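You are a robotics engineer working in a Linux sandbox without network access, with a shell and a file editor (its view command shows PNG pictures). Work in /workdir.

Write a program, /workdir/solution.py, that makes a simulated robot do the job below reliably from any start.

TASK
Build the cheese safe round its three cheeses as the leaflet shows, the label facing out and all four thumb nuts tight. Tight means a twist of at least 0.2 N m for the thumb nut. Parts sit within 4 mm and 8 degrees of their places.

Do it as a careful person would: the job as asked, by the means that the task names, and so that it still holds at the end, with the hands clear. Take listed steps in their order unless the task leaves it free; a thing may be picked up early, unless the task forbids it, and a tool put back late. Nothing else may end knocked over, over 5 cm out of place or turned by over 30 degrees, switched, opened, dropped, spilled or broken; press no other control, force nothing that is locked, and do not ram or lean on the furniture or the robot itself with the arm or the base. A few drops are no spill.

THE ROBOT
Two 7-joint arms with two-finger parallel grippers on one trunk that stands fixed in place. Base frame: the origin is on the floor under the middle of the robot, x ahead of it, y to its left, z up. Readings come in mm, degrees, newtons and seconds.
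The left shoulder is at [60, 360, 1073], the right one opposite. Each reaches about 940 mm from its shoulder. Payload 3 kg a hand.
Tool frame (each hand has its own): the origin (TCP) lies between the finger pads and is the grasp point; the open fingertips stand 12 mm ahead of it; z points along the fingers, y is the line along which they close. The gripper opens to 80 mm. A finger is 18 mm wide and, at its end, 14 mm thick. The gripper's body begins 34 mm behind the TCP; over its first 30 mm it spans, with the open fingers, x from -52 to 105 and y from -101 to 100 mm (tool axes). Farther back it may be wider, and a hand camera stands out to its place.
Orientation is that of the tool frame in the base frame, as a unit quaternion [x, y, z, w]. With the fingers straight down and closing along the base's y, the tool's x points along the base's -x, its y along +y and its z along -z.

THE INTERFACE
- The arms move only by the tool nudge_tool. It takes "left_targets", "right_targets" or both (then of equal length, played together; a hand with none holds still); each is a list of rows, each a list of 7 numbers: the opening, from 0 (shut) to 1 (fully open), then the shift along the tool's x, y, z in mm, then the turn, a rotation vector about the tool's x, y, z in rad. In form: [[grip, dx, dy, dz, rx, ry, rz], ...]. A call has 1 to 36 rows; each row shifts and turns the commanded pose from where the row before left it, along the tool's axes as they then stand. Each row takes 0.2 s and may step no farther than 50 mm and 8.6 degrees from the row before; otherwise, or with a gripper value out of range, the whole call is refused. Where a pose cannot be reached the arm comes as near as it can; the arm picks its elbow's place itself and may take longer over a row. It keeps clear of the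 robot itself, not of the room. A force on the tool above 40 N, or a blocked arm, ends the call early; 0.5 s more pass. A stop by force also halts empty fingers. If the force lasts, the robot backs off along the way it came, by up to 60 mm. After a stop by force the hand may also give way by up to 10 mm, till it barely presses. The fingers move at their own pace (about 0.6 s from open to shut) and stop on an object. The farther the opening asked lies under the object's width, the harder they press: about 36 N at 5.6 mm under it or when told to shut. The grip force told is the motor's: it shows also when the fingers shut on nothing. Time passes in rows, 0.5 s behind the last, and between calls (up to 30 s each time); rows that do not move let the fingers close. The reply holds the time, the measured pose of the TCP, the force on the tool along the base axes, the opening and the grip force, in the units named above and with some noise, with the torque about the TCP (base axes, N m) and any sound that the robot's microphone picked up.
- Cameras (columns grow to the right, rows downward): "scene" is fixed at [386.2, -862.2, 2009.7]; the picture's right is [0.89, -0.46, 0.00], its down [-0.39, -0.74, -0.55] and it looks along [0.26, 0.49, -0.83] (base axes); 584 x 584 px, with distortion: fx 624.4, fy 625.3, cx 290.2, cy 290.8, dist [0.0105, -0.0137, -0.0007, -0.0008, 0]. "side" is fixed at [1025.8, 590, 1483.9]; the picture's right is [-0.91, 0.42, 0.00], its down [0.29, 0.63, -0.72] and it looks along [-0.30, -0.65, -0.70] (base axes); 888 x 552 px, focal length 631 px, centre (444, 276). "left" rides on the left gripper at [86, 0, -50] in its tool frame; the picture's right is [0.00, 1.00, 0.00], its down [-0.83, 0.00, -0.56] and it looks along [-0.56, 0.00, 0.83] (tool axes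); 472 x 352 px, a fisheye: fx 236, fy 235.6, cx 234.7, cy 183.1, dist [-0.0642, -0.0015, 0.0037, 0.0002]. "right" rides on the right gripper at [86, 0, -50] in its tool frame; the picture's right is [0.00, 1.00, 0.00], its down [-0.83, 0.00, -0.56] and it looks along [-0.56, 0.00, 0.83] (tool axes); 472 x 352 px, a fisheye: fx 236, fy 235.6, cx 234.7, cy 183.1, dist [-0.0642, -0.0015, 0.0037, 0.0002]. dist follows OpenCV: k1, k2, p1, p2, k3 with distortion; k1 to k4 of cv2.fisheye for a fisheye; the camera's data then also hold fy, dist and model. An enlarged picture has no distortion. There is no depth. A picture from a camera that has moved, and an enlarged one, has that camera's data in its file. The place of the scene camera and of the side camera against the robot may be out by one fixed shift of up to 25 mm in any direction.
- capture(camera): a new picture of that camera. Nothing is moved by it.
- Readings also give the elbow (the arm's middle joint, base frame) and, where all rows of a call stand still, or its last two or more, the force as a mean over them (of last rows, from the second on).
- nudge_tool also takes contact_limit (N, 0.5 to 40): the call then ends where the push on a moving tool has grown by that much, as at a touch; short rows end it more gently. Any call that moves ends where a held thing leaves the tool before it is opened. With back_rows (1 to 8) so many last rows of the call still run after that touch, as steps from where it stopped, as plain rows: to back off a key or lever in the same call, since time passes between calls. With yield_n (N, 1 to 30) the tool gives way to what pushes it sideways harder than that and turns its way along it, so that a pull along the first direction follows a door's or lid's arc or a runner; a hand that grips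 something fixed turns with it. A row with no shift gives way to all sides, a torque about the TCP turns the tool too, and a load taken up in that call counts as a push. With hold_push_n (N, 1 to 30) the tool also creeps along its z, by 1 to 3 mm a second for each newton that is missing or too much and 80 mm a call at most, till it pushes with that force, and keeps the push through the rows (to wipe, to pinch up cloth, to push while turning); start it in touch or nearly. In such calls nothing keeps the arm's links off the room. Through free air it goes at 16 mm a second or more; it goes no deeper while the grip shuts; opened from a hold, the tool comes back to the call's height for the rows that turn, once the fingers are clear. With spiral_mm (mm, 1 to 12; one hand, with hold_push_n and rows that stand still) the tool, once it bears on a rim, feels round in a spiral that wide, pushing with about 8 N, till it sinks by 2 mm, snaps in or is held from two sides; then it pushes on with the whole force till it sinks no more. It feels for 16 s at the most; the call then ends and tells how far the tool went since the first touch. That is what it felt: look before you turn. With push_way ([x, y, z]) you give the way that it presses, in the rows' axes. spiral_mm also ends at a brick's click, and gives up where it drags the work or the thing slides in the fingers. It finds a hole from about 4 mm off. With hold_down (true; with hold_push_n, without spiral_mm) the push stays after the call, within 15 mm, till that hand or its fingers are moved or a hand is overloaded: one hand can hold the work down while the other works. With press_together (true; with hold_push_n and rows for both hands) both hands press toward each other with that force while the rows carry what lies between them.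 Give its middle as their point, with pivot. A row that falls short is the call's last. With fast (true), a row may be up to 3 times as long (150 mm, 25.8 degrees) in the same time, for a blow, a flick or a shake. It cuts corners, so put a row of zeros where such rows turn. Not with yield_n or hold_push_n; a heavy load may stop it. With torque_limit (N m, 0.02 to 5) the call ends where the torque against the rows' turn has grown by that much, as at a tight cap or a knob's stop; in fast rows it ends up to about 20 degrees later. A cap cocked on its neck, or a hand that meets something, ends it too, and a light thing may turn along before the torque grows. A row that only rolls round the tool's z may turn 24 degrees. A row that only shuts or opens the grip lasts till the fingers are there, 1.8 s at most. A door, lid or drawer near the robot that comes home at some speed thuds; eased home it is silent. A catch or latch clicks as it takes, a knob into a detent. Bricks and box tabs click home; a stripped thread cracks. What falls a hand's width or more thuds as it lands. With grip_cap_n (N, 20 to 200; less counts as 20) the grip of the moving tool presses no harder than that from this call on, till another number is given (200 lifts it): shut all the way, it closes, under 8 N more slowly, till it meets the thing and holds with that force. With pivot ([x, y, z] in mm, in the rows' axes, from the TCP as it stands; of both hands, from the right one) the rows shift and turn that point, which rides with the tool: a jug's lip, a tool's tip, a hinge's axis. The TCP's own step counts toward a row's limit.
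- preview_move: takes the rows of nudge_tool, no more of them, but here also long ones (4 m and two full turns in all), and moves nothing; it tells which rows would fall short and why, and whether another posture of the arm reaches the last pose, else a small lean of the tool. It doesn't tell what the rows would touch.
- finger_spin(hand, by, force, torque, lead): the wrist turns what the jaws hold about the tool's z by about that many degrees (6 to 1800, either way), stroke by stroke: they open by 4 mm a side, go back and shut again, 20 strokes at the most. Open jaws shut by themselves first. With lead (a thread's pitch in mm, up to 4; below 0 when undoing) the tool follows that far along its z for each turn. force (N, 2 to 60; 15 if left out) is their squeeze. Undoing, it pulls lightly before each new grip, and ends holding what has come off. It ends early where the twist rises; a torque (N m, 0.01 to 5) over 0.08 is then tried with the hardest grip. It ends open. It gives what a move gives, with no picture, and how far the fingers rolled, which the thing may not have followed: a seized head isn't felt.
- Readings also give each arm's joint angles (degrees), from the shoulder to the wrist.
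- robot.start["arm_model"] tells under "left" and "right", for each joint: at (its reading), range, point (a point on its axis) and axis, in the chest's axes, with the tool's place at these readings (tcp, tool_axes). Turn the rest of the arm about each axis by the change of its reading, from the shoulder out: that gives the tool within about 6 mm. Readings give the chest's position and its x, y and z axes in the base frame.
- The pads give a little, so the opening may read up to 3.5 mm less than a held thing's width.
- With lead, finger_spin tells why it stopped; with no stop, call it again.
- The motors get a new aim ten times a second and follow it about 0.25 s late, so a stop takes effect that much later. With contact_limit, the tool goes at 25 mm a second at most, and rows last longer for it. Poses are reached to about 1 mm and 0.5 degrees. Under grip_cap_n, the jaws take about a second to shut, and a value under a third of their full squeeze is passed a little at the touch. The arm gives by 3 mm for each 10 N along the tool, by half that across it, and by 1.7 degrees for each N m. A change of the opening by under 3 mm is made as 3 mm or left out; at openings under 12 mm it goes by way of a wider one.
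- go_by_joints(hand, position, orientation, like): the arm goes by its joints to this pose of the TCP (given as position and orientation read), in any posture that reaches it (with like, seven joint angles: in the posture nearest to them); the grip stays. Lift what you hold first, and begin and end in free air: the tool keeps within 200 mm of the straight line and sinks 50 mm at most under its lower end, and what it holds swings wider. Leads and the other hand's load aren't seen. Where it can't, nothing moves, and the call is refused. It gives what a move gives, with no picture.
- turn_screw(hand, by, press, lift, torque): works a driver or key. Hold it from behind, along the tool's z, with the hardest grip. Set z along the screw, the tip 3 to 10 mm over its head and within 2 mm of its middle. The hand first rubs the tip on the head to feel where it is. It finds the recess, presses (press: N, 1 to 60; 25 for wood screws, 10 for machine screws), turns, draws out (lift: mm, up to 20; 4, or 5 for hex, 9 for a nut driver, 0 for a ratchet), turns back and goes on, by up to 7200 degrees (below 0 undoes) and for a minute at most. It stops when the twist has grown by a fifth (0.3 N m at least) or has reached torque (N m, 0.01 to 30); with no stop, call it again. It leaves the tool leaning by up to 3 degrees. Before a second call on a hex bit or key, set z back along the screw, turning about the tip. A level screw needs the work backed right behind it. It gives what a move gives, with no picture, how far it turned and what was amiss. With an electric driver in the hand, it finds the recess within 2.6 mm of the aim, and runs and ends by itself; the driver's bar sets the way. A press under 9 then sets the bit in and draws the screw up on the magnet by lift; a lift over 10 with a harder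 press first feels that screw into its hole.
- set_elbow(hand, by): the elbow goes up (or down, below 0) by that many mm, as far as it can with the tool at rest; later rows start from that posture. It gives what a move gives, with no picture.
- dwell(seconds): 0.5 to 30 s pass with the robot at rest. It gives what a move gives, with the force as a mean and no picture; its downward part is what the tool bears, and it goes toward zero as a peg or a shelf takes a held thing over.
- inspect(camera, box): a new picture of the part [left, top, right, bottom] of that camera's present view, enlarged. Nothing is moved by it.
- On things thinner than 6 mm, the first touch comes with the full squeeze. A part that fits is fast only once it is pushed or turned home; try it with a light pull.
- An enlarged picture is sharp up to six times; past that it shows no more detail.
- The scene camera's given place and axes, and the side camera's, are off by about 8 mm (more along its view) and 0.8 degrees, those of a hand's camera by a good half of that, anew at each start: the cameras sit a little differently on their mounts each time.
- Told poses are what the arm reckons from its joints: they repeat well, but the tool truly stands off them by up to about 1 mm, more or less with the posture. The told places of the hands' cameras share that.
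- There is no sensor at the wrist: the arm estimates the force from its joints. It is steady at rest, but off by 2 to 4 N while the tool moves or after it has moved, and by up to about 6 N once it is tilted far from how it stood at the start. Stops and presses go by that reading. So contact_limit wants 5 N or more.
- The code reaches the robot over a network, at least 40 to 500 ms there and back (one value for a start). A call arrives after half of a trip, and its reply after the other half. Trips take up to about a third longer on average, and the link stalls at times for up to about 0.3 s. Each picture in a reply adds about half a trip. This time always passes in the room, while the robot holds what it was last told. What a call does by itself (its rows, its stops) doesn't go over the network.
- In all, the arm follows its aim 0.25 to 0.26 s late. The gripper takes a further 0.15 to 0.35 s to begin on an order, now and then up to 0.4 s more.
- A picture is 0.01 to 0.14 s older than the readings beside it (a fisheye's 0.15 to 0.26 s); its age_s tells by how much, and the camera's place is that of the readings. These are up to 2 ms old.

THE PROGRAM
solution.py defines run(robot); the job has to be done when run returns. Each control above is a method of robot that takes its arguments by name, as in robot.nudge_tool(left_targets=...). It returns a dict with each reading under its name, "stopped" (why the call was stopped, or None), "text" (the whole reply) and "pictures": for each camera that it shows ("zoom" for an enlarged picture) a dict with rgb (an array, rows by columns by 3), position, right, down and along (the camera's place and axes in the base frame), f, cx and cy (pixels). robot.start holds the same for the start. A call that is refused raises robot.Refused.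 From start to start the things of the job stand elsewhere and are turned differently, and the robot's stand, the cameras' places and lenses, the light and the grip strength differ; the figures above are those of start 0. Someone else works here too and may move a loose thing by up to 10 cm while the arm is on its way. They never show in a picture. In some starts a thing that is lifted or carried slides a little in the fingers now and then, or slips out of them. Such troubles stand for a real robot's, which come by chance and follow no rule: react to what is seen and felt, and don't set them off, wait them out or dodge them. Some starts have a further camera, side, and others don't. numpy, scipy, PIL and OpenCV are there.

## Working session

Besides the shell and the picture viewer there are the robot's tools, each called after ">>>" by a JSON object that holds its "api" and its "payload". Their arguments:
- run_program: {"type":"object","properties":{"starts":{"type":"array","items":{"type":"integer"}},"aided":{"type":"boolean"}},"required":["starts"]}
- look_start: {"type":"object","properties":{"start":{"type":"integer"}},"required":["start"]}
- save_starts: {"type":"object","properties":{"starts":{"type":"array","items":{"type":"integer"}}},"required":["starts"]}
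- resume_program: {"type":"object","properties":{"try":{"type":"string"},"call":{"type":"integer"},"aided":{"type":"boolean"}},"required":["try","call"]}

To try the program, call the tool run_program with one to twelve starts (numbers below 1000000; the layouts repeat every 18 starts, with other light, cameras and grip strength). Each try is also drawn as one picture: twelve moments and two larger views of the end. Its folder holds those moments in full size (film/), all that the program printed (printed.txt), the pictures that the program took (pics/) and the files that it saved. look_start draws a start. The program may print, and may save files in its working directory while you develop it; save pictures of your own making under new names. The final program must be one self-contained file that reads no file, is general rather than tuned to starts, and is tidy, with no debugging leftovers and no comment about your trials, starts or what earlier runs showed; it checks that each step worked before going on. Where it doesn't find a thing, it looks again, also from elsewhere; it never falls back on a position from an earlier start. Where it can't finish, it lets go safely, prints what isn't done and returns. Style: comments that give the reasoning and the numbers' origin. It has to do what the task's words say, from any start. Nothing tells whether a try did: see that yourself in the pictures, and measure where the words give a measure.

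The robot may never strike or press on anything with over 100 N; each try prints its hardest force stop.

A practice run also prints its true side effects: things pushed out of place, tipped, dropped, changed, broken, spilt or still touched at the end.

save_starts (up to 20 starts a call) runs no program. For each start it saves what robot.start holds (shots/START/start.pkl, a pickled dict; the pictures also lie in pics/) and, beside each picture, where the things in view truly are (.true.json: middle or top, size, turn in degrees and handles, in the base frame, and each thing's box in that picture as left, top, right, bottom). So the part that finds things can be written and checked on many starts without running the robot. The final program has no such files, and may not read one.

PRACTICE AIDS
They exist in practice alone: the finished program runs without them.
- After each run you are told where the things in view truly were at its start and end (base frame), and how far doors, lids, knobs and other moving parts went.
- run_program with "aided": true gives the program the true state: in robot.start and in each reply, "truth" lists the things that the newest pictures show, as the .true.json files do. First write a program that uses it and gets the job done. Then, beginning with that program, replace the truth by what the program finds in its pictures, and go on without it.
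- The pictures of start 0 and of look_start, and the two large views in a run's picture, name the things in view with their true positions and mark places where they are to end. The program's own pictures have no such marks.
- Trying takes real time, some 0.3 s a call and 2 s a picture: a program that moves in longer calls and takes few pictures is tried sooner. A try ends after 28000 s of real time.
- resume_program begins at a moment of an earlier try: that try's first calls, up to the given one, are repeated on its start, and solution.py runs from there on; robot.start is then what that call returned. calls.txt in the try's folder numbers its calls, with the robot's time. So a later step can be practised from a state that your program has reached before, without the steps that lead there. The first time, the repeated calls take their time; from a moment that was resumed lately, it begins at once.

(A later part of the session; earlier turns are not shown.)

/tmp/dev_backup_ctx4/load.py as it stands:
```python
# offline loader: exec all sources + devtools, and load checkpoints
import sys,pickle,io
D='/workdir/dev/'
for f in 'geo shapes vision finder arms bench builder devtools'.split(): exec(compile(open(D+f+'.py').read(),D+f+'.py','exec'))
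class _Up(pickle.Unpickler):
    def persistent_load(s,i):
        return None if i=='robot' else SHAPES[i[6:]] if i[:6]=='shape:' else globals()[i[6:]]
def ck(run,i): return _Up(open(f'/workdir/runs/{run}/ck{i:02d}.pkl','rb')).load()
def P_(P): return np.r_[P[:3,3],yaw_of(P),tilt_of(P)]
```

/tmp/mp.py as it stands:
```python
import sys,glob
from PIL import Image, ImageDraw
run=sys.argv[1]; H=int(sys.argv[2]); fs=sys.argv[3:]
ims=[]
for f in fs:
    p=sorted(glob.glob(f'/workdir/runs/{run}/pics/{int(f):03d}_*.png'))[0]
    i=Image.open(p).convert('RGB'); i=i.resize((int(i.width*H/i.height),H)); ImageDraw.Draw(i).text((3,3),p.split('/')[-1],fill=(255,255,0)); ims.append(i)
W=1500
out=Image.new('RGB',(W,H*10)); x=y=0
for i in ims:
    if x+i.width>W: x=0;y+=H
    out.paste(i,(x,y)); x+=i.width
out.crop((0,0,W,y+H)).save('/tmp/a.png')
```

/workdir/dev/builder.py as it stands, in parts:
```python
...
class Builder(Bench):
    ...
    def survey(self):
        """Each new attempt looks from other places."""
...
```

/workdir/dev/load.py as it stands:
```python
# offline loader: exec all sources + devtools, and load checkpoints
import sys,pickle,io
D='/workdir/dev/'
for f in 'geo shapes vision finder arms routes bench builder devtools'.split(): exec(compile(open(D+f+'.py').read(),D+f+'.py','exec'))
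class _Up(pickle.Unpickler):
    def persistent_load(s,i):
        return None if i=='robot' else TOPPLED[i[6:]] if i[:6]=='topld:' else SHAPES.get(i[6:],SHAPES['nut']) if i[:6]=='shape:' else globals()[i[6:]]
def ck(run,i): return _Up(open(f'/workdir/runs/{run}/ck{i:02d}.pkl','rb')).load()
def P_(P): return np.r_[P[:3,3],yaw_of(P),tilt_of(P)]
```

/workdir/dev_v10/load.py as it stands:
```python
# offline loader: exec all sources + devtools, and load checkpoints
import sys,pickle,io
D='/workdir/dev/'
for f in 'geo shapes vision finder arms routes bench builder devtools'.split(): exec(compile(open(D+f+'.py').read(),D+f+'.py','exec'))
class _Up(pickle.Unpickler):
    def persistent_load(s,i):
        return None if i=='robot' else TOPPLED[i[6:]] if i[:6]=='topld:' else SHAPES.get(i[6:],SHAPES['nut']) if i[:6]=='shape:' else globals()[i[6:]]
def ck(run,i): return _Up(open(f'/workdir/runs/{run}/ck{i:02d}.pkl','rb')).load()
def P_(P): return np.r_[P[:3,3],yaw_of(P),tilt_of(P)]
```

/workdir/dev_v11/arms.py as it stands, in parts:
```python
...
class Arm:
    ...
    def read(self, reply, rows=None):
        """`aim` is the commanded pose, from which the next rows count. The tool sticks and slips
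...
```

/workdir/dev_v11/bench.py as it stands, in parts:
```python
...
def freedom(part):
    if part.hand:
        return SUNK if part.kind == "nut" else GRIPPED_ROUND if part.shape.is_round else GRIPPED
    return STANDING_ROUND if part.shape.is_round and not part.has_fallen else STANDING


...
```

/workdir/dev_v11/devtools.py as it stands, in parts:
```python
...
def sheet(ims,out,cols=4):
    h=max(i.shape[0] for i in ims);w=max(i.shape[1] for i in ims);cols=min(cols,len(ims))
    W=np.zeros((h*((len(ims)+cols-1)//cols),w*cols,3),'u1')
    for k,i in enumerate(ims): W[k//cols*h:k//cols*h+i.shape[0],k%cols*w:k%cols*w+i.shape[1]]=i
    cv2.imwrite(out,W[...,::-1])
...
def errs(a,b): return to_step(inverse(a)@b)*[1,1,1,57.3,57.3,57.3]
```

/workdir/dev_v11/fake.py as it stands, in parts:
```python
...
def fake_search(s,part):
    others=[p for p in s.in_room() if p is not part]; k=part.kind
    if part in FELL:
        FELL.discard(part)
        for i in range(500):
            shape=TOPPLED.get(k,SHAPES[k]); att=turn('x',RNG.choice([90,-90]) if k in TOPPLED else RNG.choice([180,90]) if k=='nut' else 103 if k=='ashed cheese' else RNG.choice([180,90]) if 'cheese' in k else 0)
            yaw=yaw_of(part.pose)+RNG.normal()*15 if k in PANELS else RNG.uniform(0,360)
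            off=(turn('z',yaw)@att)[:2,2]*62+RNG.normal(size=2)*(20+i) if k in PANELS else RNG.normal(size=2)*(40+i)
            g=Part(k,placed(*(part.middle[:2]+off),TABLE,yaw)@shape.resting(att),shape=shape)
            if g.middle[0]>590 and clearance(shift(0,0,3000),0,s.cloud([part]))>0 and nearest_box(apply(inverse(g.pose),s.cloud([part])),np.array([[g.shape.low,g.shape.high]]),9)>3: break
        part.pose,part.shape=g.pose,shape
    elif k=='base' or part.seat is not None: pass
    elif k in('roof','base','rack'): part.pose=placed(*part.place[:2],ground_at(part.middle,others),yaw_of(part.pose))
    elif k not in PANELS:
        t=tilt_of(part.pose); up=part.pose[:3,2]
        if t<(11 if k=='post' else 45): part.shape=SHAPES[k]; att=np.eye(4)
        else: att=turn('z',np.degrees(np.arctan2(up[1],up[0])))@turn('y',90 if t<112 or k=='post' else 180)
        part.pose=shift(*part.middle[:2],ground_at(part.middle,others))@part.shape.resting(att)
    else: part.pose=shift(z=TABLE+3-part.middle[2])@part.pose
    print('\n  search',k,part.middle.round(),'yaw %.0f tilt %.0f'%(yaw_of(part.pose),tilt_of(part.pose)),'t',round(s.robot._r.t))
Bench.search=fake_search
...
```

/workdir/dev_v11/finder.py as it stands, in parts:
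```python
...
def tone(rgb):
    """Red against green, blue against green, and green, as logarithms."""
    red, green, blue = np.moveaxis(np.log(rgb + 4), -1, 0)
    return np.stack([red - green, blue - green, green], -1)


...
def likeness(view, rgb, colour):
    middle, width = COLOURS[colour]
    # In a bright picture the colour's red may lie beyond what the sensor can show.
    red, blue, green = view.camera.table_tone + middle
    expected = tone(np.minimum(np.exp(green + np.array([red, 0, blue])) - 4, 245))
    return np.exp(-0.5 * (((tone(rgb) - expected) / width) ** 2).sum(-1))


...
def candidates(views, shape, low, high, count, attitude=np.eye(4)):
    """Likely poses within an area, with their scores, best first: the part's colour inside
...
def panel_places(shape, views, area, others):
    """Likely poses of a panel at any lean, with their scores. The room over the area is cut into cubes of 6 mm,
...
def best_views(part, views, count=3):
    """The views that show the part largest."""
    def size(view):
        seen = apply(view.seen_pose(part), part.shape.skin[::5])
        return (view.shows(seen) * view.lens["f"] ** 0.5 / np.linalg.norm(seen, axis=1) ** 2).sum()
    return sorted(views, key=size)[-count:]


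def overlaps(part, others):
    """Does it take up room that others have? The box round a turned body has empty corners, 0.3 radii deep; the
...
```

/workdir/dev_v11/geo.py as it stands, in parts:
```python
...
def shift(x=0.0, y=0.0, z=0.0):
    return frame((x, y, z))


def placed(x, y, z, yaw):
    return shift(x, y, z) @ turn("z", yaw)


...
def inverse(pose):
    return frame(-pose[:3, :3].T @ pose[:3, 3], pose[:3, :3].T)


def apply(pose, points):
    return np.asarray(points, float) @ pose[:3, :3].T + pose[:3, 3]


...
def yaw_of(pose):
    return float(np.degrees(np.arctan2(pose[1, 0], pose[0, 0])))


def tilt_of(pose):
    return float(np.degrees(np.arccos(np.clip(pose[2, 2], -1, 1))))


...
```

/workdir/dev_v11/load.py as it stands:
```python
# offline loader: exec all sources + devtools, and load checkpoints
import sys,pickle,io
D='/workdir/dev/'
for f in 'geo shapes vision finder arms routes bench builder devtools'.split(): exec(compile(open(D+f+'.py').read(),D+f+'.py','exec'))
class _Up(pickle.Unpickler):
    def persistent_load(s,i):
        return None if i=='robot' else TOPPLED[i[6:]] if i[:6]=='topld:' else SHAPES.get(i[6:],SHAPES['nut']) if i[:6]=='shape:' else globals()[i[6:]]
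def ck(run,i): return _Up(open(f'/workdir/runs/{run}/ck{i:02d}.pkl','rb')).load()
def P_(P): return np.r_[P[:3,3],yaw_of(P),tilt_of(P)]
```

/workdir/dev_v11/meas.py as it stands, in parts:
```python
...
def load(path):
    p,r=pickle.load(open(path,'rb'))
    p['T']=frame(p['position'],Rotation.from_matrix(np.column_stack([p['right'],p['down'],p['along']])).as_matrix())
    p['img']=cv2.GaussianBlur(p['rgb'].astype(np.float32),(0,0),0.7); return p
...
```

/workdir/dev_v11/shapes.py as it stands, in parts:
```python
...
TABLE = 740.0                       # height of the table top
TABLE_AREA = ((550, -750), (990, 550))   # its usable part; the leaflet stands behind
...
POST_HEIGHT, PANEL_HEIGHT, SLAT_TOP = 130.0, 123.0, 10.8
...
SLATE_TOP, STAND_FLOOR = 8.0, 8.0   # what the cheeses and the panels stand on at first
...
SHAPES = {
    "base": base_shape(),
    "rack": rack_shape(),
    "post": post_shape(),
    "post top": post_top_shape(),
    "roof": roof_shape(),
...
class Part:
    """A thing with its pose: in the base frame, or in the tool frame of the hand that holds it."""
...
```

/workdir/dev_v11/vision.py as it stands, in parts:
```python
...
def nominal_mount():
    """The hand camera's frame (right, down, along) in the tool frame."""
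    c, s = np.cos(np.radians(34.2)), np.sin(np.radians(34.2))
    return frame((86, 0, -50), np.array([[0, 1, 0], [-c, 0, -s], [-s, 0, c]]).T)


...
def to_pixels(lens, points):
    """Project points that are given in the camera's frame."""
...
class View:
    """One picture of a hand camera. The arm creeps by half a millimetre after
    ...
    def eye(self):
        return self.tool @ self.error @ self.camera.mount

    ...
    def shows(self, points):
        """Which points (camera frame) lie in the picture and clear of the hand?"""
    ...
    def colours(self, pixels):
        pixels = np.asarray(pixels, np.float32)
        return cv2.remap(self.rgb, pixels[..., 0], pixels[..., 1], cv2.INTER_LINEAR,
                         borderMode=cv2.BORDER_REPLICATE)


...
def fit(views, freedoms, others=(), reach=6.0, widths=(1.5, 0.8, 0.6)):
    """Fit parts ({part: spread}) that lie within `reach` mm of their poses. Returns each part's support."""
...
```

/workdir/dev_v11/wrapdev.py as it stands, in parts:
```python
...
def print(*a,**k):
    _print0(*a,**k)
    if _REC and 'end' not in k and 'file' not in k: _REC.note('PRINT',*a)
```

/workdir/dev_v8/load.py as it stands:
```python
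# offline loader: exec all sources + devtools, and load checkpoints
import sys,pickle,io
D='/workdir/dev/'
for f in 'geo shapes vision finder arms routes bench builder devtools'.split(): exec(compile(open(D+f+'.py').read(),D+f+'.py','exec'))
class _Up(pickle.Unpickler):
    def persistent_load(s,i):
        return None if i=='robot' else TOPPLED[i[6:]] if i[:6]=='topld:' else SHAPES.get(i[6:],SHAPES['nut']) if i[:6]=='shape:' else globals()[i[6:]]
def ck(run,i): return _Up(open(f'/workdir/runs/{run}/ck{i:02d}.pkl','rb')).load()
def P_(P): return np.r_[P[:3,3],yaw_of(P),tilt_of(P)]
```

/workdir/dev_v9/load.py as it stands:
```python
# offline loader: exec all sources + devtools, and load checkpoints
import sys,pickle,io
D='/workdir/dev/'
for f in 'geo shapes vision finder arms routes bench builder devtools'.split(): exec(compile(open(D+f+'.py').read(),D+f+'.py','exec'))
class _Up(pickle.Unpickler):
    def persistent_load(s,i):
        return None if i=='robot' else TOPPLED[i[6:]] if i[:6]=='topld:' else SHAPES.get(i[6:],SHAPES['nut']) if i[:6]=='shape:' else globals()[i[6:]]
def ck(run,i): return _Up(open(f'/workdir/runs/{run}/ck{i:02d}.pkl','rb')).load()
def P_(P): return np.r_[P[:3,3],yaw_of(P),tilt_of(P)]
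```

View /tmp/a.png

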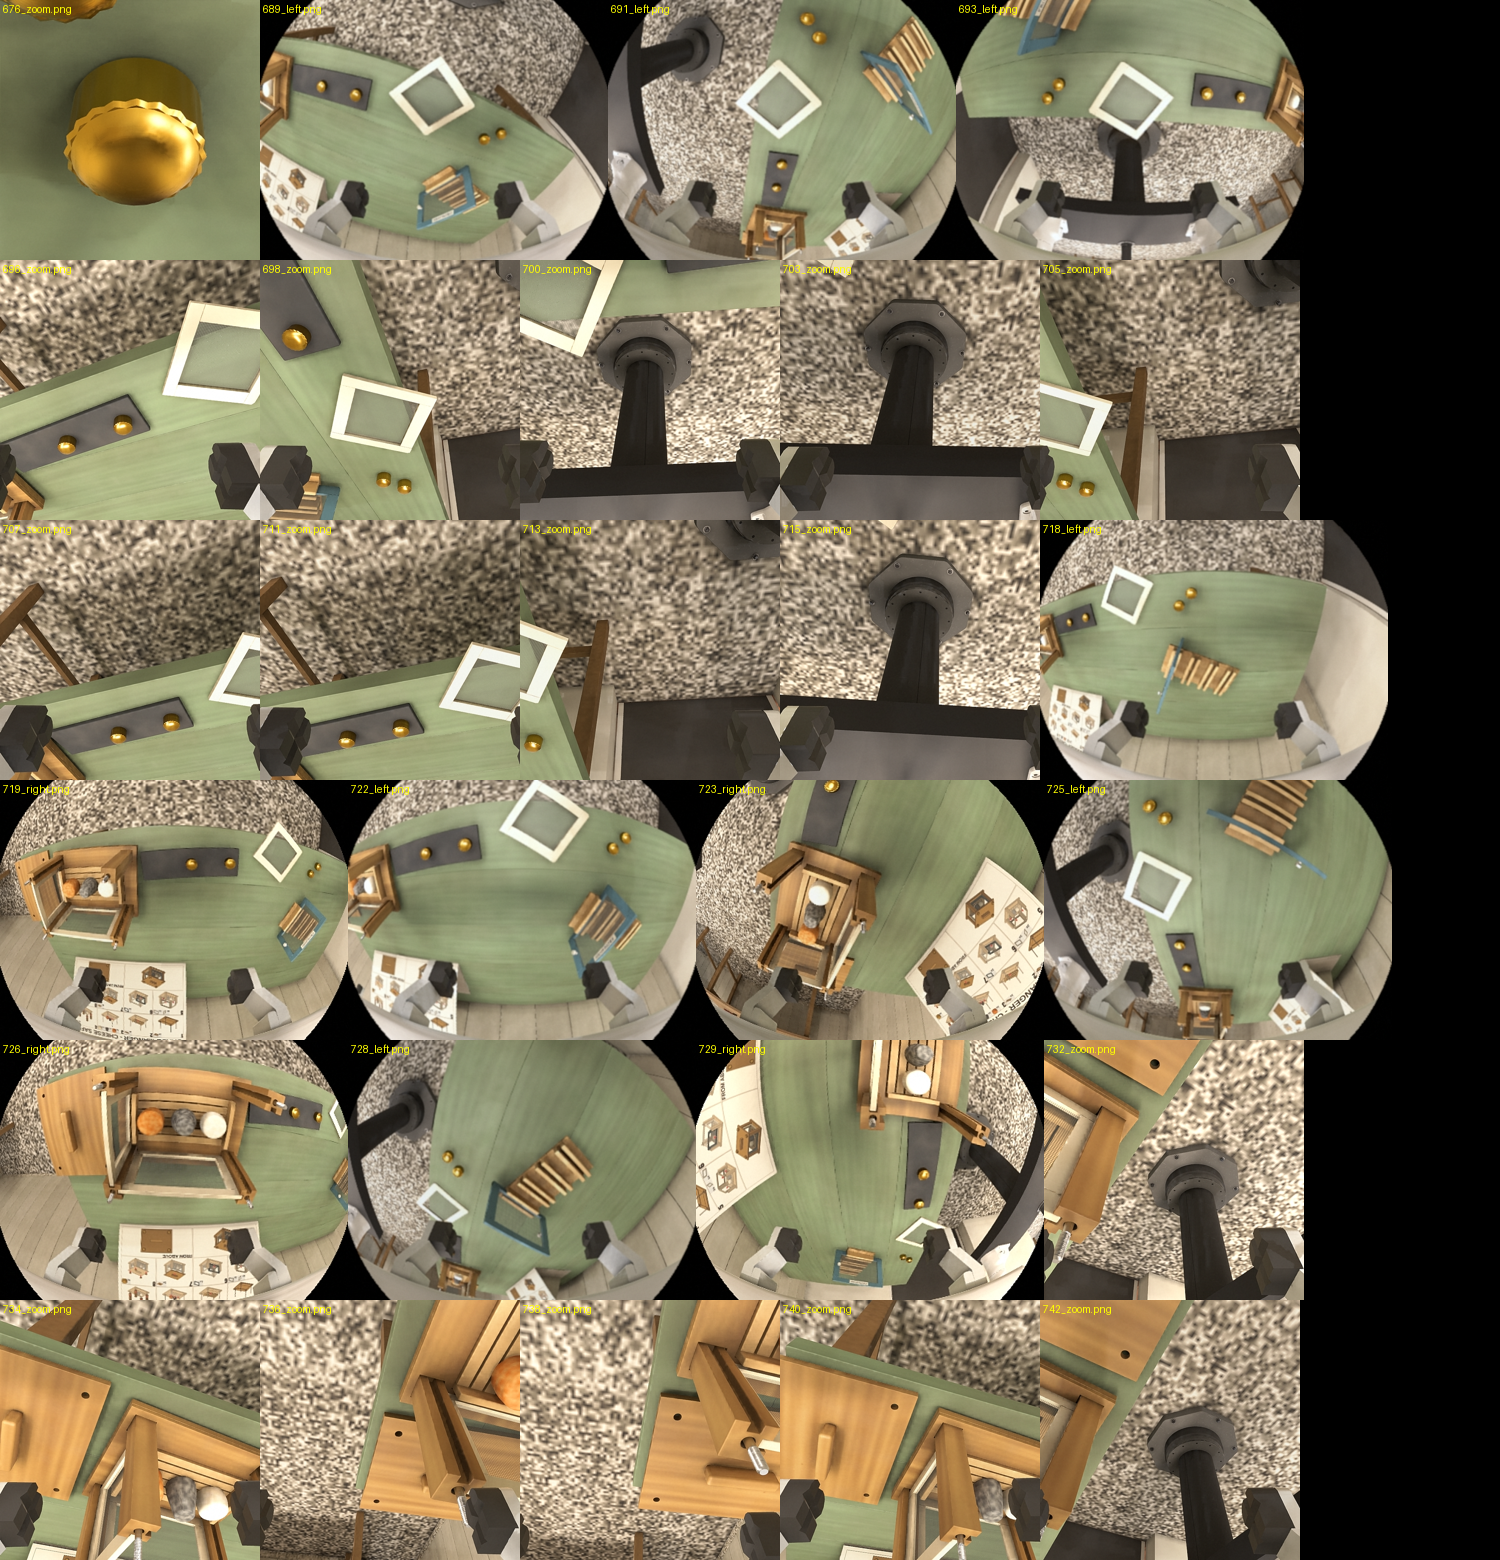

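```bash
cd /workdir && sed -n 1,140p dev/vision.py && grep -n "def picture" -A22 dev/routes.py dev/arms.py | cut -c1-160; grep -n "TABLE_AREA =" dev/*.py; grep -n "LOOK_ROUND =" -A5 dev/*.py
```

```text
# ----------------------------------------------------------------------------
# Pictures, and fitting the parts' edges to them
# ----------------------------------------------------------------------------

def nominal_mount():
    """The hand camera's frame (right, down, along) in the tool frame."""
    c, s = np.cos(np.radians(34.2)), np.sin(np.radians(34.2))
    return frame((86, 0, -50), np.array([[0, 1, 0], [-c, 0, -s], [-s, 0, c]]).T)


def spread(x, y, z, rx, ry, rz):
    """Standard deviations of a step, given in mm and degrees."""
    return np.r_[x, y, z, np.radians([rx, ry, rz])]


# How far a pose may be from the guess. A standing thing is free in its plane;
# a held one can sink and swing between the pads (tool axes).
STANDING = spread(10, 10, 0.3, 0.1, 0.1, 10)
STANDING_ROUND = spread(10, 10, 0.3, 0.1, 0.1, 0.01)
PROPPED = spread(10, 10, 6, 6, 6, 10)
LEANING = spread(4, 4, 4, 4, 4, 4)
GRIPPED = spread(0.4, 0.5, 4, 0.4, 5, 0.4)
SWUNG = spread(0.1, 0.5, 0.1, 0.4, 5, 0.4)
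SEATED = spread(3, 3, 3, 1, 1, 3)
GRIPPED_ROUND = spread(2, 0.7, 3, 0.5, 3, 0.01)
SUNK = spread(0.01, 0.7, 3, 0.01, 0.01, 0.01)   # of a nut the fingers leave too little in view to tell more
ACROSS_PADS = spread(0.01, 0.7, 0.01, 0.01, 0.01, 0.01)
ALONG_PADS = spread(0.01, 0.7, 0.01, 0.15, 0.01, 0.15)  # flat between them: turned only by what calibration leaves open
IN_SLOT = spread(10, 4, 0.3, 3, 0.1, 0.3)               # a panel in the stand can slide and lean, but hardly turn
IN_SOCKET = spread(3, 3, 0.5, 0.1, 0.1, 2)
HELD_OUT = spread(10, 1.5, 6, 0.7, 5, 0.7)      # a panel in the other hand, in its own axes
UNBOUND = spread(20, 20, 10, 2, 2, 10)
MOUNT_ERROR = spread(5, 5, 5, 0.6, 0.6, 0.6)        # as the robot's description gives it
ARM_ERROR = spread(0.3, 0.3, 0.3, 0.06, 0.06, 0.06)  # told against true pose, view by view


def told_pose(picture):
    return frame(picture["position"], np.column_stack([picture["right"], picture["down"], picture["along"]]))


class Camera:
    def __init__(self, hand, picture, tool):
        self.hand = hand
        self.lens = {key: value for key, value in picture.items() if key != "rgb"}
        self.told_mount = inverse(tool) @ told_pose(picture)
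        self.mount = nominal_mount()    # the true one, once calibrated
        self.table_tone = None      # the table's colour in it, as a white balance


def to_pixels(lens, points):
    """Project points that are given in the camera's frame."""
    x, y, z = points.T
    if lens.get("model") == "fisheye":
        radius = np.maximum(np.hypot(x, y), 1e-9)
        angle = np.minimum(np.arctan2(radius, z), 1.6)
        scale = angle * np.polyval(np.r_[np.array(lens["dist"])[::-1], 1.0], angle ** 2) / radius
    else:
        scale = 1 / np.maximum(z, 1e-3)
    return np.column_stack([lens["cx"] + lens["f"] * scale * x,
                            lens["cy"] + lens.get("fy", lens["f"]) * scale * y])


def blocked(eye, points, boxes):
    """Which lines of sight from the eye to the points pass through one of the boxes?"""
    if not len(boxes) or not len(points):
        return np.zeros(len(points), bool)
    rays = points - eye
    rays = np.where(np.abs(rays) < 1e-9, 1e-9, rays)[:, None]
    a, b = (boxes[:, 0] - eye) / rays, (boxes[:, 1] - eye) / rays
    enter, leave = np.minimum(a, b).max(2), np.maximum(a, b).min(2)
    return ((enter < leave) & (enter < 1) & (leave > 0)).any(1)


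def grown(boxes, by):
    return boxes + np.array([[-by], [by]])


class View:
    """One picture of a hand camera. The arm creeps by half a millimetre after
    a move, so the tool's pose is taken from the picture's own data."""

    def __init__(self, picture, camera, opening):
        self.lens = {key: value for key, value in picture.items() if key != "rgb"}
        self.rgb = cv2.GaussianBlur(picture["rgb"].astype(np.float32), (0, 0), 0.7)
        self.camera, self.tool = camera, told_pose(picture) @ inverse(camera.told_mount)
        self.error = np.eye(4)      # how far the tool truly stood off its told pose
        boxes = hand_boxes(opening)
        self.fingers = grown(np.r_[boxes[:1], boxes[-6:]], 1.0)

    def eye(self):
        return self.tool @ self.error @ self.camera.mount

    def seen_pose(self, part):
        """The part's pose in the camera's frame."""
        if part.hand == self.camera.hand:
            return inverse(self.camera.mount) @ part.pose
        return inverse(self.eye()) @ part.pose

    def shows(self, points):
        """Which points (camera frame) lie in the picture and clear of the hand?"""
        pixels = to_pixels(self.lens, points)
        height, width = self.rgb.shape[:2]
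        good = (points[:, 2] > 5) & (pixels > 3).all(1) & (pixels < (width - 4, height - 4)).all(1)
        # The lens gives a round picture, 60 degrees to each side.
        good &= points[:, 2] > np.cos(np.radians(57)) * np.linalg.norm(points, axis=1)
        mount = self.camera.mount
        good[good] = ~blocked(mount[:3, 3], apply(mount, points[good]), self.fingers)
        return good

    def usable(self, pixels):
        """Which pixels show the room rather than the hand or the lens's black corners?"""
        mask = np.zeros(self.rgb.shape[:2], np.uint8)
        mask[3:-3, 3:-3] = 1
        if self.lens.get("model") == "fisheye":
            rows, columns = np.indices(mask.shape)
            mask &= np.hypot(columns - self.lens["cx"], rows - self.lens["cy"]) < 0.93 * self.lens["f"]
        for low, high in self.fingers:
            seen = apply(inverse(self.camera.mount), lattice(low, high, 12))
            outline = to_pixels(self.lens, seen[seen[:, 2] > 8]).astype(np.int32)
            cv2.fillConvexPoly(mask, cv2.convexHull(outline), 0)
        pixels = pixels.astype(np.float32)
        return cv2.remap(mask, pixels[..., 0], pixels[..., 1], cv2.INTER_NEAREST)

    def colours(self, pixels):
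        pixels = np.asarray(pixels, np.float32)
        return cv2.remap(self.rgb, pixels[..., 0], pixels[..., 1], cv2.INTER_LINEAR,
                         borderMode=cv2.BORDER_REPLICATE)


def step_jacobian(points, gradients):
    """How gradient . point changes with a small step of the points' frame."""
    return np.hstack([gradients, np.cross(points, gradients)])


class Trace:
    """The edge points of one part that one view can show, and how strong an
    edge the picture has at each distance across them."""

dev/arms.py:197:    def picture(self, arm):
dev/arms.py-198-        picture = self.robot.capture(camera=arm.name)["pictures"][arm.name]
dev/arms.py-199-        return View(picture, arm.camera, arm.width)
dev/arms.py-200-
dev/arms.py-201-    def enlarged(self, arm, points, margin=6.0):
dev/arms.py-202-        """An enlarged picture round these points and `margin` mm more, or None if they are out of view."""
dev/arms.py-203-        lens = arm.camera.lens
dev/arms.py-204-        seen = apply(inverse(arm.pose @ arm.camera.mount), points)
dev/arms.py-205-        seen = seen[seen[:, 2] > np.cos(np.radians(52)) * np.linalg.norm(seen, axis=1)]
dev/arms.py-206-        if not len(seen):
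dev/arms.py-207-            return None
dev/arms.py-208-        pixels = to_pixels(lens, seen)
dev/arms.py-209-        border = margin * lens["f"] / np.linalg.norm(seen, axis=1)[:, None]
dev/arms.py-210-        low, high = (pixels - border).min(0), (pixels + border).max(0)
dev/arms.py-211-        # Six times is the most that shows more detail: a box of 472 / 6 pixels.
dev/arms.py-212-        half = np.maximum((high - low) / 2, 39)
dev/arms.py-213-        size = np.array([472, 352])
dev/arms.py-214-        box = np.r_[np.maximum((low + high) / 2 - half, 0), np.minimum((low + high) / 2 + half, size)]
dev/arms.py-215-        if (box[2:] - box[:2]).min() < 20:
dev/arms.py-216-            return None
dev/arms.py-217-        picture = self.robot.inspect(camera=arm.name, box=[int(b) for b in box])["pictures"]["zoom"]
dev/arms.py-218-        return View(picture, arm.camera, arm.width)
dev/shapes.py:9:TABLE_AREA = ((550, -750), (990, 550))   # its usable part; the leaflet stands behind
dev/bench.py:20:LOOK_ROUND = [((590, 250, 1080, 180), (610, -260, 1080, 180)),
dev/bench.py-21-              ((660, -20, 1020, 180), (740, -330, 1010, 110)),
dev/bench.py-22-              ((720, 90, 1010, 90), (680, -480, 1010, 180)),
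dev/bench.py-23-              ((720, 330, 1010, 110), (760, -330, 1010, 270))]
dev/bench.py-24-
dev/bench.py-25-# Joint angles at the arms' rest, from the arm model. With the elbow upright, fingers that point forwards
```

```bash
cd /workdir && cat dev/devtools.py; python3 /tmp/mp.py 027_start116 330 2 3 10 11 16 17 22 23 
```

```text
import pickle, json, glob, time
np.set_printoptions(suppress=True,precision=2,linewidth=160)
def load_view(path,cams):
    p,r=pickle.load(open(path,'rb'))
    h='left' if np.linalg.norm(p['position']-r['left_position'])<110 else 'right'
    return View(p,cams[h],frame(r[h+'_position'],Rotation.from_quat(r[h+'_orientation']).as_matrix()),r[h+'_gripper_width'])
KIND={'cheese safe base':'base','grooved post':'post','slatted rack':'rack','long gauze panel':'long panel','short gauze panel':'short panel','labelled gauze panel':'labelled panel','cheese safe roof':'roof','thumb nut':'nut'}
def truth_parts(s):
    T={}
    for f in glob.glob(f'/workdir/shots/{s}/pics/*.true.json'):
        for t in json.load(open(f))['things']: T[(t['name'],tuple(t['centre']))]=t
    out=[]
    for t in T.values():
        k=KIND.get(t['name'],t['name']); P=placed(*t['centre'][:2],t['foot_top_z'][0],t['yaw'])
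        if k=='labelled panel': P=P@shift(y=5.5)
        out.append(Part(k,P))
    return out
def overlay(view,parts,others=(),scale=1):
    im=cv2.resize(view.rgb.clip(0,255).astype('u1'),None,fx=scale,fy=scale,interpolation=cv2.INTER_CUBIC)
    for t in traces_of([view],parts,list(parts)+list(others),0.6):
        good=t.weight*(np.abs(t.linearise()[0])<np.maximum(.5*t.scale,.7))>.3
        for q,g in zip((t.pixels+.5)*scale-.5,good): cv2.circle(im,(int(q[0]*16),int(q[1]*16)),11,(0,255,255) if g else (255,0,255),-1,cv2.LINE_AA,4)
    return im
def sheet(ims,out,cols=4):
    h=max(i.shape[0] for i in ims);w=max(i.shape[1] for i in ims);cols=min(cols,len(ims))
    W=np.zeros((h*((len(ims)+cols-1)//cols),w*cols,3),'u1')
    for k,i in enumerate(ims): W[k//cols*h:k//cols*h+i.shape[0],k%cols*w:k%cols*w+i.shape[1]]=i
    cv2.imwrite(out,W[...,::-1])
def load_record(d):
    out=[]
    with open(d+'/record.pkl','rb') as f:
        while True:
            try: n,kw,r=pickle.load(f)
            except Exception: break
            out.append((n,kw,r))
    return out
def decoded(r):
    r=dict(r); r['pictures']={c:{**{k:v for k,v in p.items() if k!='png'},'rgb':cv2.imdecode(p['png'],1)} for c,p in r['pictures'].items()}
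    return r
def views_of(d,cams,only=None,off=0):
    V={}; last=None
    for i,(n,kw,r) in enumerate(load_record(d)):
        if isinstance(r,str): continue
        if 'left_position' in r: last=r
        if n in('capture','inspect') and (only is None or i+off in only):
            h=kw['camera']
            if h not in cams: continue
            p=list(decoded(r)['pictures'].values())[0]
            V[i+off]=View(p,cams[h],last[h+'_gripper_width'])
    return V
def errs(a,b): return to_step(inverse(a)@b)*[1,1,1,57.3,57.3,57.3]
```

View /tmp/a.png

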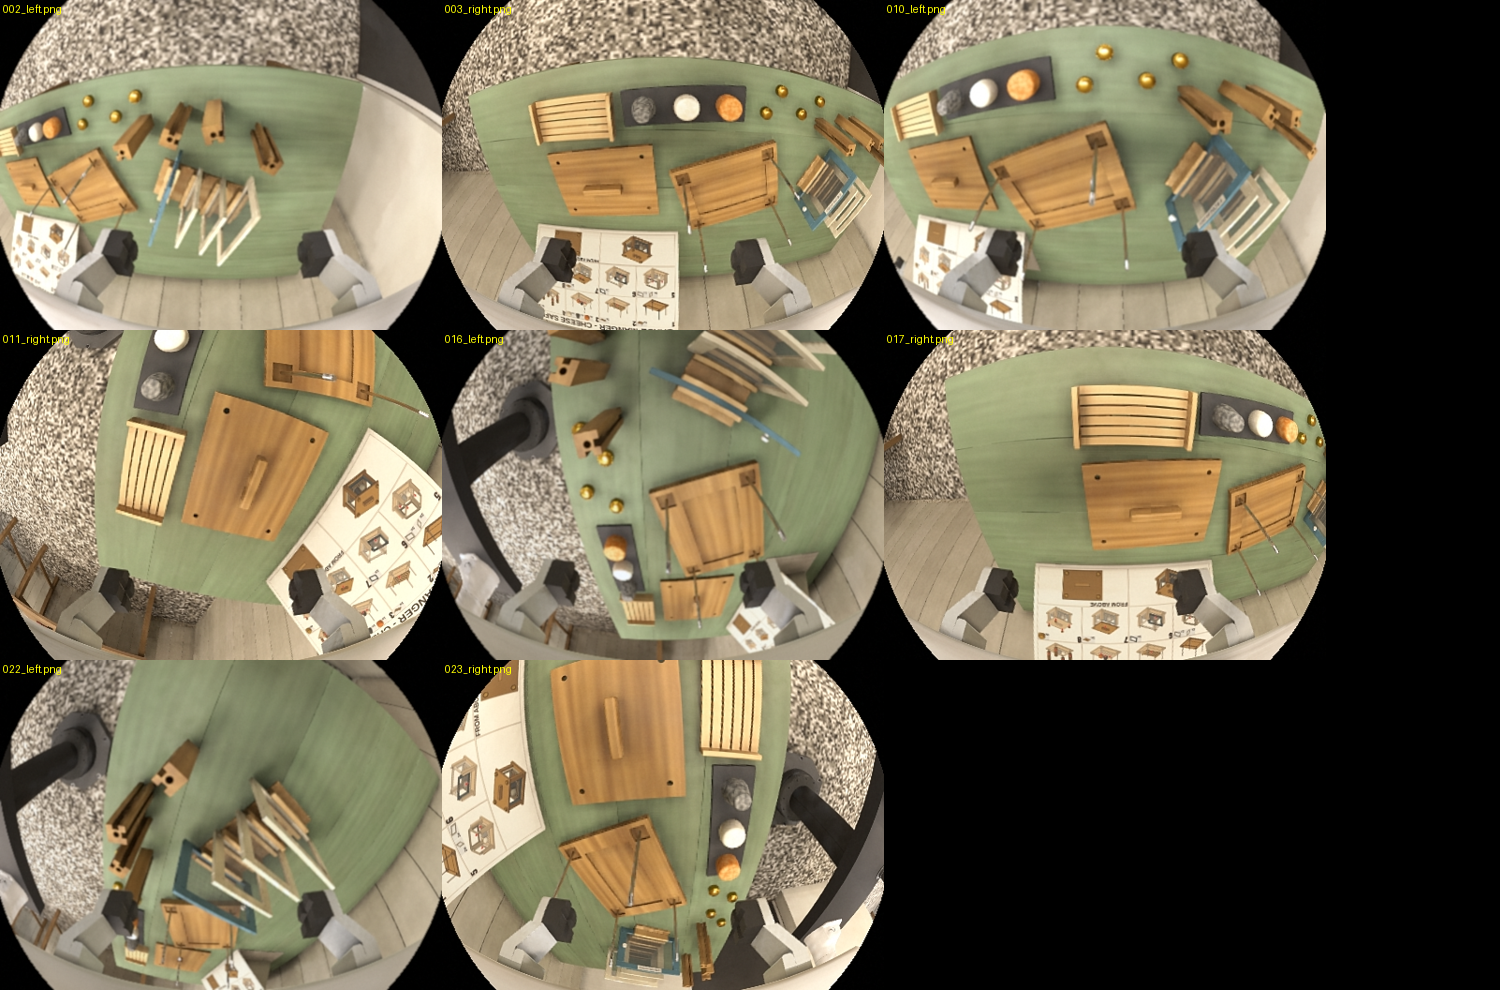

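>>> {"api": "save_starts", "payload": {"starts": [116]}}

```text
shots/116: start.pkl, pics/000_scene.true.json, pics/000_right.true.json, pics/000_left.true.json, pics/000_side.true.json
```

```bash
cd /workdir && sed -n 1,60p dev/arms.py && sed -n 300,420p dev/vision.py
```

```text
# ----------------------------------------------------------------------------
# The arms
# ----------------------------------------------------------------------------

class Mishap(Exception):
    """Something did not go as planned; the step looks again and starts over."""


def tool_pose(x, y, z, yaw, tilt=0.0, lean=0.0):
    """Fingers down with the camera's side heading to `yaw`, then tilted about
    the tool's y and leaned about its x. These six numbers are a 'stance'."""
    return placed(x, y, z, yaw) @ turn("x", 180) @ turn("y", tilt) @ turn("x", lean)


class Arm:
    def __init__(self, name, start):
        self.name, self.side = name, 1 if name == "left" else -1
        self.shoulder = np.array([60.0, 360.0 * self.side, 1073.0])
        # Out of the other arm's way, and 600 mm from the shoulder: at about 520 the upper arm stands upright,
        # where the first and third joints lose their hold on each other.
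        self.rest = tool_pose(640, 470, 1020, 180) if name == "left" else tool_pose(630, -540, 1020, 180)
        self.held = self.grip = None
        self.bound_for, self.misses = self.rest, []     # its latest goal, and those after which something went wrong
        self.opening = 80.0         # as asked; `width` is as measured
        self.read(start)
        self.camera = Camera(name, start["pictures"][name], self.pose)

    def read(self, reply, rows=None):
        """`aim` is the commanded pose, from which the next rows count. The tool sticks and slips
        about it by 0.4 mm at random, so after rows that ran through, a reading corrects it only in part."""
        axes = Rotation.from_quat(reply[self.name + "_orientation"]).as_matrix()
        self.pose = frame(reply[self.name + "_position"], axes)
        self.width = reply[self.name + "_gripper_width"]
        self.squeeze = reply[self.name + "_grip_force"]
        self.force = np.array(reply[self.name + "_contact_force"])
        self.moment = np.array(reply[self.name + "_moment"])
        self.joints = reply[self.name + "_joint angles"]
        if rows is None:
            self.aim = self.pose
        else:
            for row in rows:
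                self.aim = self.aim @ from_step(np.array(row[1:]))
            self.aim = between(self.aim, self.pose, 0.6 if np.abs(self.force).max() < 4 else 0.0)

    @property
    def span(self):
        """How far apart the fingers are, or are about to be."""
        return self.grip.width if self.held else self.opening

    def pinches(self, grip):
        """Is something of the grip's width between the fingers? The pads give by up to 3.5 mm."""
        return grip.width - 4.5 < self.width < grip.width + 2.5 and self.squeeze > 2

    def easy_yaw(self, place):
        """The middle of the 310 degrees that the wrist can turn through there."""
        x, y = np.moveaxis(np.asarray(place)[..., :2] - self.shoulder[:2], -1, 0)
        return 180 + np.degrees(np.arctan2(y, x)) - 45 * self.side


def fit(views, freedoms, others=(), reach=6.0, widths=(1.5, 0.8, 0.6)):
    """Fit parts ({part: spread}) that lie within `reach` mm of their poses. Returns each part's support."""
    others = list(dict.fromkeys([*others, *freedoms]))
    priors = {part: (part.pose, sigma) for part, sigma in freedoms.items()}
    for part, sigma in freedoms.items():
        for width in (reach, reach / 3):
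            if width >= 2:
                snap(part, views, others, sigma, width)
    for width in widths:
        traces = traces_of(views, freedoms, others, width)
        solve(traces, priors)
    return {part: support(traces, part) for part in freedoms}


def fit_held(view, part, sigma, others):
    """Fit a part in the fingers. It may have sunk and swung since the last look, so several
    guesses are tried; the one that it hasn't moved wins a close call. Returns the support."""
    last, best, most = part.pose, part.pose, 0.0
    for swing in (0, -2, 2, -4, 4, -6, 6, -9, 9) if sigma[4] > 0.01 else (0,):
        for sink in np.arange(0, 15, 3.5) if sigma[2] > 1 else (0,):
            part.pose = shift(z=sink) @ turn("y", swing) @ last
            found = fit([view], {part: sigma}, others, reach=0, widths=(2.5, 1.2, 0.6))[part]
            if found > most + 0.02:
                best, most = part.pose, found
        if most > 0.93:
            break
    part.pose = best
    return most


def fit_in_slot(view, panel, others):
    """From above, a panel in the stand shows little but parallel edges, which are easily taken one for another. The
    stand may have been pushed and the panel may lean in its slot, so several guesses are tried. Returns the support."""
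    last, best, most = panel.pose, panel.pose, 0.0
    for aside, lean in product((0, -6, 6, -12, 12), (0, -3.5, 3.5)):
        panel.pose = last @ shift(y=aside) @ turn("x", lean)
        found = fit([view], {panel: IN_SLOT}, others, 4)[panel]
        if found > most + 0.02:
            best, most = panel.pose, found
        if most > 0.8:
            break
    panel.pose = best
    return most


class EndFace:
    """A panel held by its top rail shows the camera little but one end face, as a narrow
    strip. Edge fitting can't tell there how it has sunk or swung. The shades along
    the strip's middle can: they give the angles of its foot, the rail's joint and its top."""

    PITCH = 0.05
    ANGLES = np.arange(3.0, 58.0, PITCH)    # from the tool's z, towards the fingers

    def __init__(self, view, panel):
        self.eye, self.pose = view.camera.mount[:3, 3], panel.pose
        self.end = panel.shape.high[0] * np.sign(panel.pose[0, 0])
        eye, angles = apply(inverse(panel.pose), self.eye), np.radians(self.ANGLES)
        rays = np.column_stack([-np.sin(angles), 0 * angles, np.cos(angles)]) @ panel.pose[:3, :3]
        to_end = (self.end - eye[0]) / rays[:, 0]
        lengths = np.maximum(np.where(to_end > 0, to_end, np.inf).clip(0, 190), (PANEL_HEIGHT - eye[2]) / rays[:, 2])
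        middle = (eye + rays * lengths[:, None]) * (1, 0, 1)
        pixels = np.array([to_pixels(view.lens, apply(view.seen_pose(panel), middle + (0, y, 0)))
                           for y in np.linspace(-1.2, 1.2, 9)])
        self.shade = np.log(view.colours(pixels).mean(0) + 15)
        self.slope = gaussian_filter1d(self.shade, 3, axis=0, order=1) / self.PITCH

    def angle(self, pose, height):
        x, _, z = apply(pose, (self.end, 0, height)) - self.eye
        return np.degrees(np.arctan2(-x, z))

    def foot(self):
        """Walk down the plain stile to the first change of shade by 15 % that lasts
        for 0.8 degrees. The lower rail's joint, just before it, is half as wide."""
        start = np.searchsorted(self.ANGLES, self.angle(self.pose, 0) + 11)
        for i in range(start, 20, -1):
            plain = np.median(self.shade[i + 6:i + 50], axis=0)
            if np.linalg.norm(self.shade[i - 16:i] - plain, axis=1).min() > 0.15:
                near = slice(i - 6, i + 8)
                return self.ANGLES[near][np.linalg.norm(self.slope[near], axis=1).argmax()]
        return None

    def measured_pose(self):
        """For each sink the foot's angle gives the swing; the right sink lays the top and the joint on lines."""
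        foot = self.foot()
        if foot is None:
            return None
        lines = gaussian_filter1d(np.linalg.norm(self.slope, axis=1), 4)
        best, most = None, 0.0
        for sink in np.arange(-6, 16, 0.1):
            swings = np.array([-15, -5, 0, 5, 15])
            feet = [self.angle(shift(z=sink) @ turn("y", swing) @ self.pose, 0) for swing in swings]
            pose = shift(z=sink) @ turn("y", np.interp(-foot, -np.array(feet), swings)) @ self.pose
            marks = self.angle(pose, PANEL_HEIGHT), self.angle(pose, RAIL)
            score = np.sqrt(np.interp(marks, self.ANGLES, lines)).sum()
            if score > most:
                best, most = pose, score
        return best

    def moved_since(self, earlier):
        """By how many degrees the top and the joint have moved in the picture; the foot may be hidden."""
        ends = self.angle(self.pose, RAIL) - 1.5, self.angle(self.pose, PANEL_HEIGHT) + 1.5
        rail, shifts = slice(*np.searchsorted(self.ANGLES, ends)), np.arange(-60, 61)
        matches = [(earlier.slope[rail] * np.roll(self.slope, n, 0)[rail]).sum() for n in shifts]
        return self.PITCH * abs(shifts[np.argmax(matches)])


def shows_label(view, panel):
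    """The label, 60 mm long, is white on the blue top rail. So on its
    face the rail's middle is at least half as red again as its ends."""
    pose = view.seen_pose(panel)
    side = np.sign(inverse(pose)[1, 3])
    middle, ends = (view.colours(to_pixels(view.lens, apply(pose, points))[None])[0, :, 0].mean()
                    for xs in (range(-24, 25, 3), (-46, -42, -38, 38, 42, 46))
                    for points in [[(x, 3 * side, RAIL + z) for x in xs for z in (4, 7, 10)]])
    return middle > 1.5 * ends


def label_side(view, panel):
    """The sign of y on the panel's labelled face."""
    return np.sign(inverse(view.seen_pose(panel))[1, 3]) * (1 if shows_label(view, panel) else -1)
```

```bash
cd /workdir && cat > dev/rp.py <<'EOF'
# replay pictures of a final-build run (pics/*.png + .json)
exec(open('/workdir/dev/load.py').read())
from PIL import Image
import os
def pic_at(run,n):
    p=sorted(glob.glob(f'/workdir/runs/{run}/pics/{n:03d}_*.png'))[0]
    d=json.load(open(p[:-3]+'json')); d['rgb']=np.array(Image.open(p).convert('RGB')); return d
class Pics:
    class Refused(Exception): pass
    def __init__(s,run,start):
        s.start=start; s.run=run
        s.names=[os.path.basename(p)[:-4] for p in sorted(glob.glob(f'/workdir/runs/{run}/pics/*.png'),key=lambda p:int(os.path.basename(p).split('_')[0])) if not os.path.basename(p).startswith('000')]
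        s.i=0
    def nxt(s,kind):
        while not s.names[s.i].endswith(kind): s.i+=1
        s.i+=1; s.last=s.names[s.i-1]; return pic_at(s.run,int(s.last.split('_')[0]))
    def capture(s,camera): return {'pictures':{camera:s.nxt(camera)}}
class RB(Builder):
    def look_from(s,stances):
        s.lastviews=[View(s.robot.nxt(a.name),a.camera,80.0) for a in s.arms]; s.allviews=getattr(s,'allviews',[])+s.lastviews; return s.lastviews
    def enlarged(s,arm,points,margin=6.0):
        return View(s.robot.nxt('zoom'),arm.camera,80.0)
def builder_for(run,S):
    return RB(Pics(run,pickle.load(open(f'/workdir/shots/{S}/start.pkl','rb'))))
EOF
cat > /tmp/r1.py <<'EOF'
exec(open('/workdir/dev/rp.py').read())
b=builder_for('027_start116',116)
try: b.survey()
except Mishap as e: print(e)
print(b.robot.last,[ (p.kind,P_(p.pose)) for p in b.parts])
views=b.allviews
for a in b.arms: print(a.name,a.camera.table_tone, errs(nominal_mount(),a.camera.mount))
for pose,sc in candidates(views,SHAPES['washed cheese'],*TABLE_AREA,9,shift(z=SLATE_TOP)):
    part=Part('washed cheese',pose); ov=overlaps(part,b.parts)
    sup=fit(best_views(part,views),{part:freedom(part)},b.parts,6)[part]
    print(pose[:3,3],'%.3f'%sc,ov,'%.2f'%sup,part.place,overlaps(part,b.parts))
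for v in views:
    seen=apply(inverse(v.eye()),np.array([[632+dx,-137+dy,TABLE+SLATE_TOP+SHAPES['washed cheese'].top] for dx in(-8,0,8) for dy in(-8,0,8)]))
    if v.shows(seen).all():
        rgb=v.colours(to_pixels(v.lens,seen)[None])[0].mean(0); print(v.camera.hand,rgb,tone(rgb)-v.camera.table_tone,likeness(v,rgb,'orange'))
pickle.dump({a.name:(a.camera.mount,a.camera.table_tone) for a in b.arms},open('/tmp/cam116.pkl','wb'))
EOF
python3 /tmp/r1.py
```

```text
a washed cheese is not to be seen
025_zoom [('base', array([826.75, -98.05, 740.09, -70.68,   0.1 ])), ('roof', array([ 819.15, -385.54,  739.91,  -86.33,    0.03])), ('rack', array([ 654.72, -430.33,  740.  ,   90.01,    0.03])), ('slate', array([ 635.94, -211.52,  739.85,   93.79,    0.1 ])), ('goat cheese', array([ 636.54, -212.32,  748.22,   -0.  ,    0.02])), ('ashed cheese', array([ 640.54, -286.77,  748.15,   -0.  ,    0.03]))]
left [-0.05 -0.28  5.09] [ 1.54  4.34  2.54  0.26 -0.14 -0.22]
right [-0.04 -0.33  5.04] [ 5.   -0.94  0.75  0.12 -0.06  0.33]
[ 882. -178.  748.] 0.016 False 0.27 [ 877.91 -182.02  748.01] False
[ 902. -140.  748.] 0.014 False 0.32 [ 898.57 -136.58  747.9 ] False
[ 894. -114.  748.] 0.008 False 0.26 [ 899.51 -110.54  748.03] False
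[ 854. -142.  748.] 0.006 False 0.26 [ 854.57 -144.48  747.92] False
[ 828. -128.  748.] 0.005 False 0.18 [ 823.91 -129.94  747.98] False
[ 864. -450.  748.] 0.004 False 0.17 [ 864.43 -452.52  748.03] False
[ 860. -316.  748.] 0.004 False 0.13 [ 859.16 -315.04  748.04] False
[ 868. -112.  748.] 0.003 False 0.21 [ 868.3  -118.65  747.93] False
[ 862. -342.  748.] 0.003 False 0.15 [ 857.44 -344.31  747.98] False
left [242.99 173.57  91.73] [ 0.38 -0.33  0.09] 0.165933647782357
right [248.73 169.92  85.8 ] [ 0.41 -0.33  0.12] 0.19350513199004557
left [253.93 199.94 120.02] [ 0.29 -0.21  0.23] 0.31291070118957015
left [219.81 171.43 103.62] [ 0.3  -0.2   0.08] 0.21778166944359004
right [248.36 197.39 116.84] [ 0.26 -0.18  0.27] 0.27505041565274735
right [245.92 182.73 102.01] [ 0.33 -0.24  0.19] 0.37929857494913555
```

```bash
cd /workdir && cat > /tmp/r2.py <<'EOF'
exec(open('/workdir/dev/rp.py').read())
run='027_start116'
b=builder_for(run,116)
for a in b.arms: a.camera.mount,a.camera.table_tone=pickle.load(open('/tmp/cam116.pkl','rb'))[a.name]
def V(n,h): return View(pic_at(run,n),getattr(b,h).camera,80.0)
views=[V(n,'left') for n in(689,691,693)]
true=placed(589,26,TABLE,148)
S=SHAPES['short panel']
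for v in views+[V(718,'left'),V(719,'right'),V(722,'left'),V(725,'left')]:
    pts=apply(true,np.array([(x,y,6) for x in(-55,55) for y in(-20,0,20)]+[(x,y,6) for x in(-20,0,20) for y in(-57,57)]))
    seen=apply(inverse(v.eye()),pts); rgb=v.colours(to_pixels(v.lens,seen)[None])[0]
    med=np.median(rgb,0); print(med,tone(med)-v.camera.table_tone,np.median(likeness(v,rgb,'cream')))
area=(np.array([589,26])-170,np.array([589,26])+170)
t=time.time()
for pose,sc in panel_places(S,views,area,[]): print(apply(pose,S.middle),'yaw %.0f tilt %.0f'%(yaw_of(pose),tilt_of(pose)),'%.2f'%sc)
print(time.time()-t)
ims=[(255*np.sqrt(likeness(v,v.rgb,'cream')))[...,None].repeat(3,2).astype('u1') for v in views]
sheet([v.rgb.astype('u1') for v in views]+ims,'/tmp/a.png',3)
print(S.high,S.low if hasattr(S,'low') else '',PANEL_HEIGHT)
EOF
python3 /tmp/r2.py
```

```text
[243.81 240.81 214.48] [0.06 0.17 0.41] 0.6048815559800045
[243.53 248.91 236.5 ] [0.03 0.23 0.44] 0.5690178398541692
[245.01 247.84 235.95] [0.04 0.24 0.44] 0.591615895963117
[249.   253.93 242.32] [0.03 0.24 0.46] 0.5478340594188091
[254.62 252.51 221.29] [0.05 0.2  0.51] 0.5537162543959759
[247.84 251.46 234.18] [0.04 0.21 0.45] 0.7530902791065949
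[242.23 248.03 241.93] [0.03 0.26 0.44] 0.3993298905235661
[588.62  28.05 751.64] yaw -31 tilt 84 0.39
[588.7   27.66 751.25] yaw -32 tilt 84 0.39
[602.25  22.41 761.08] yaw -124 tilt 63 0.21
[584.09  59.84 803.78] yaw -168 tilt 8 0.15
[602.05  51.8  752.86] yaw 149 tilt 87 0.19
[548.01 -18.62 826.55] yaw -161 tilt 32 0.15
0.49175095558166504
[ 62.   3. 123.] [-62.  -3.   0.] 123.0
```

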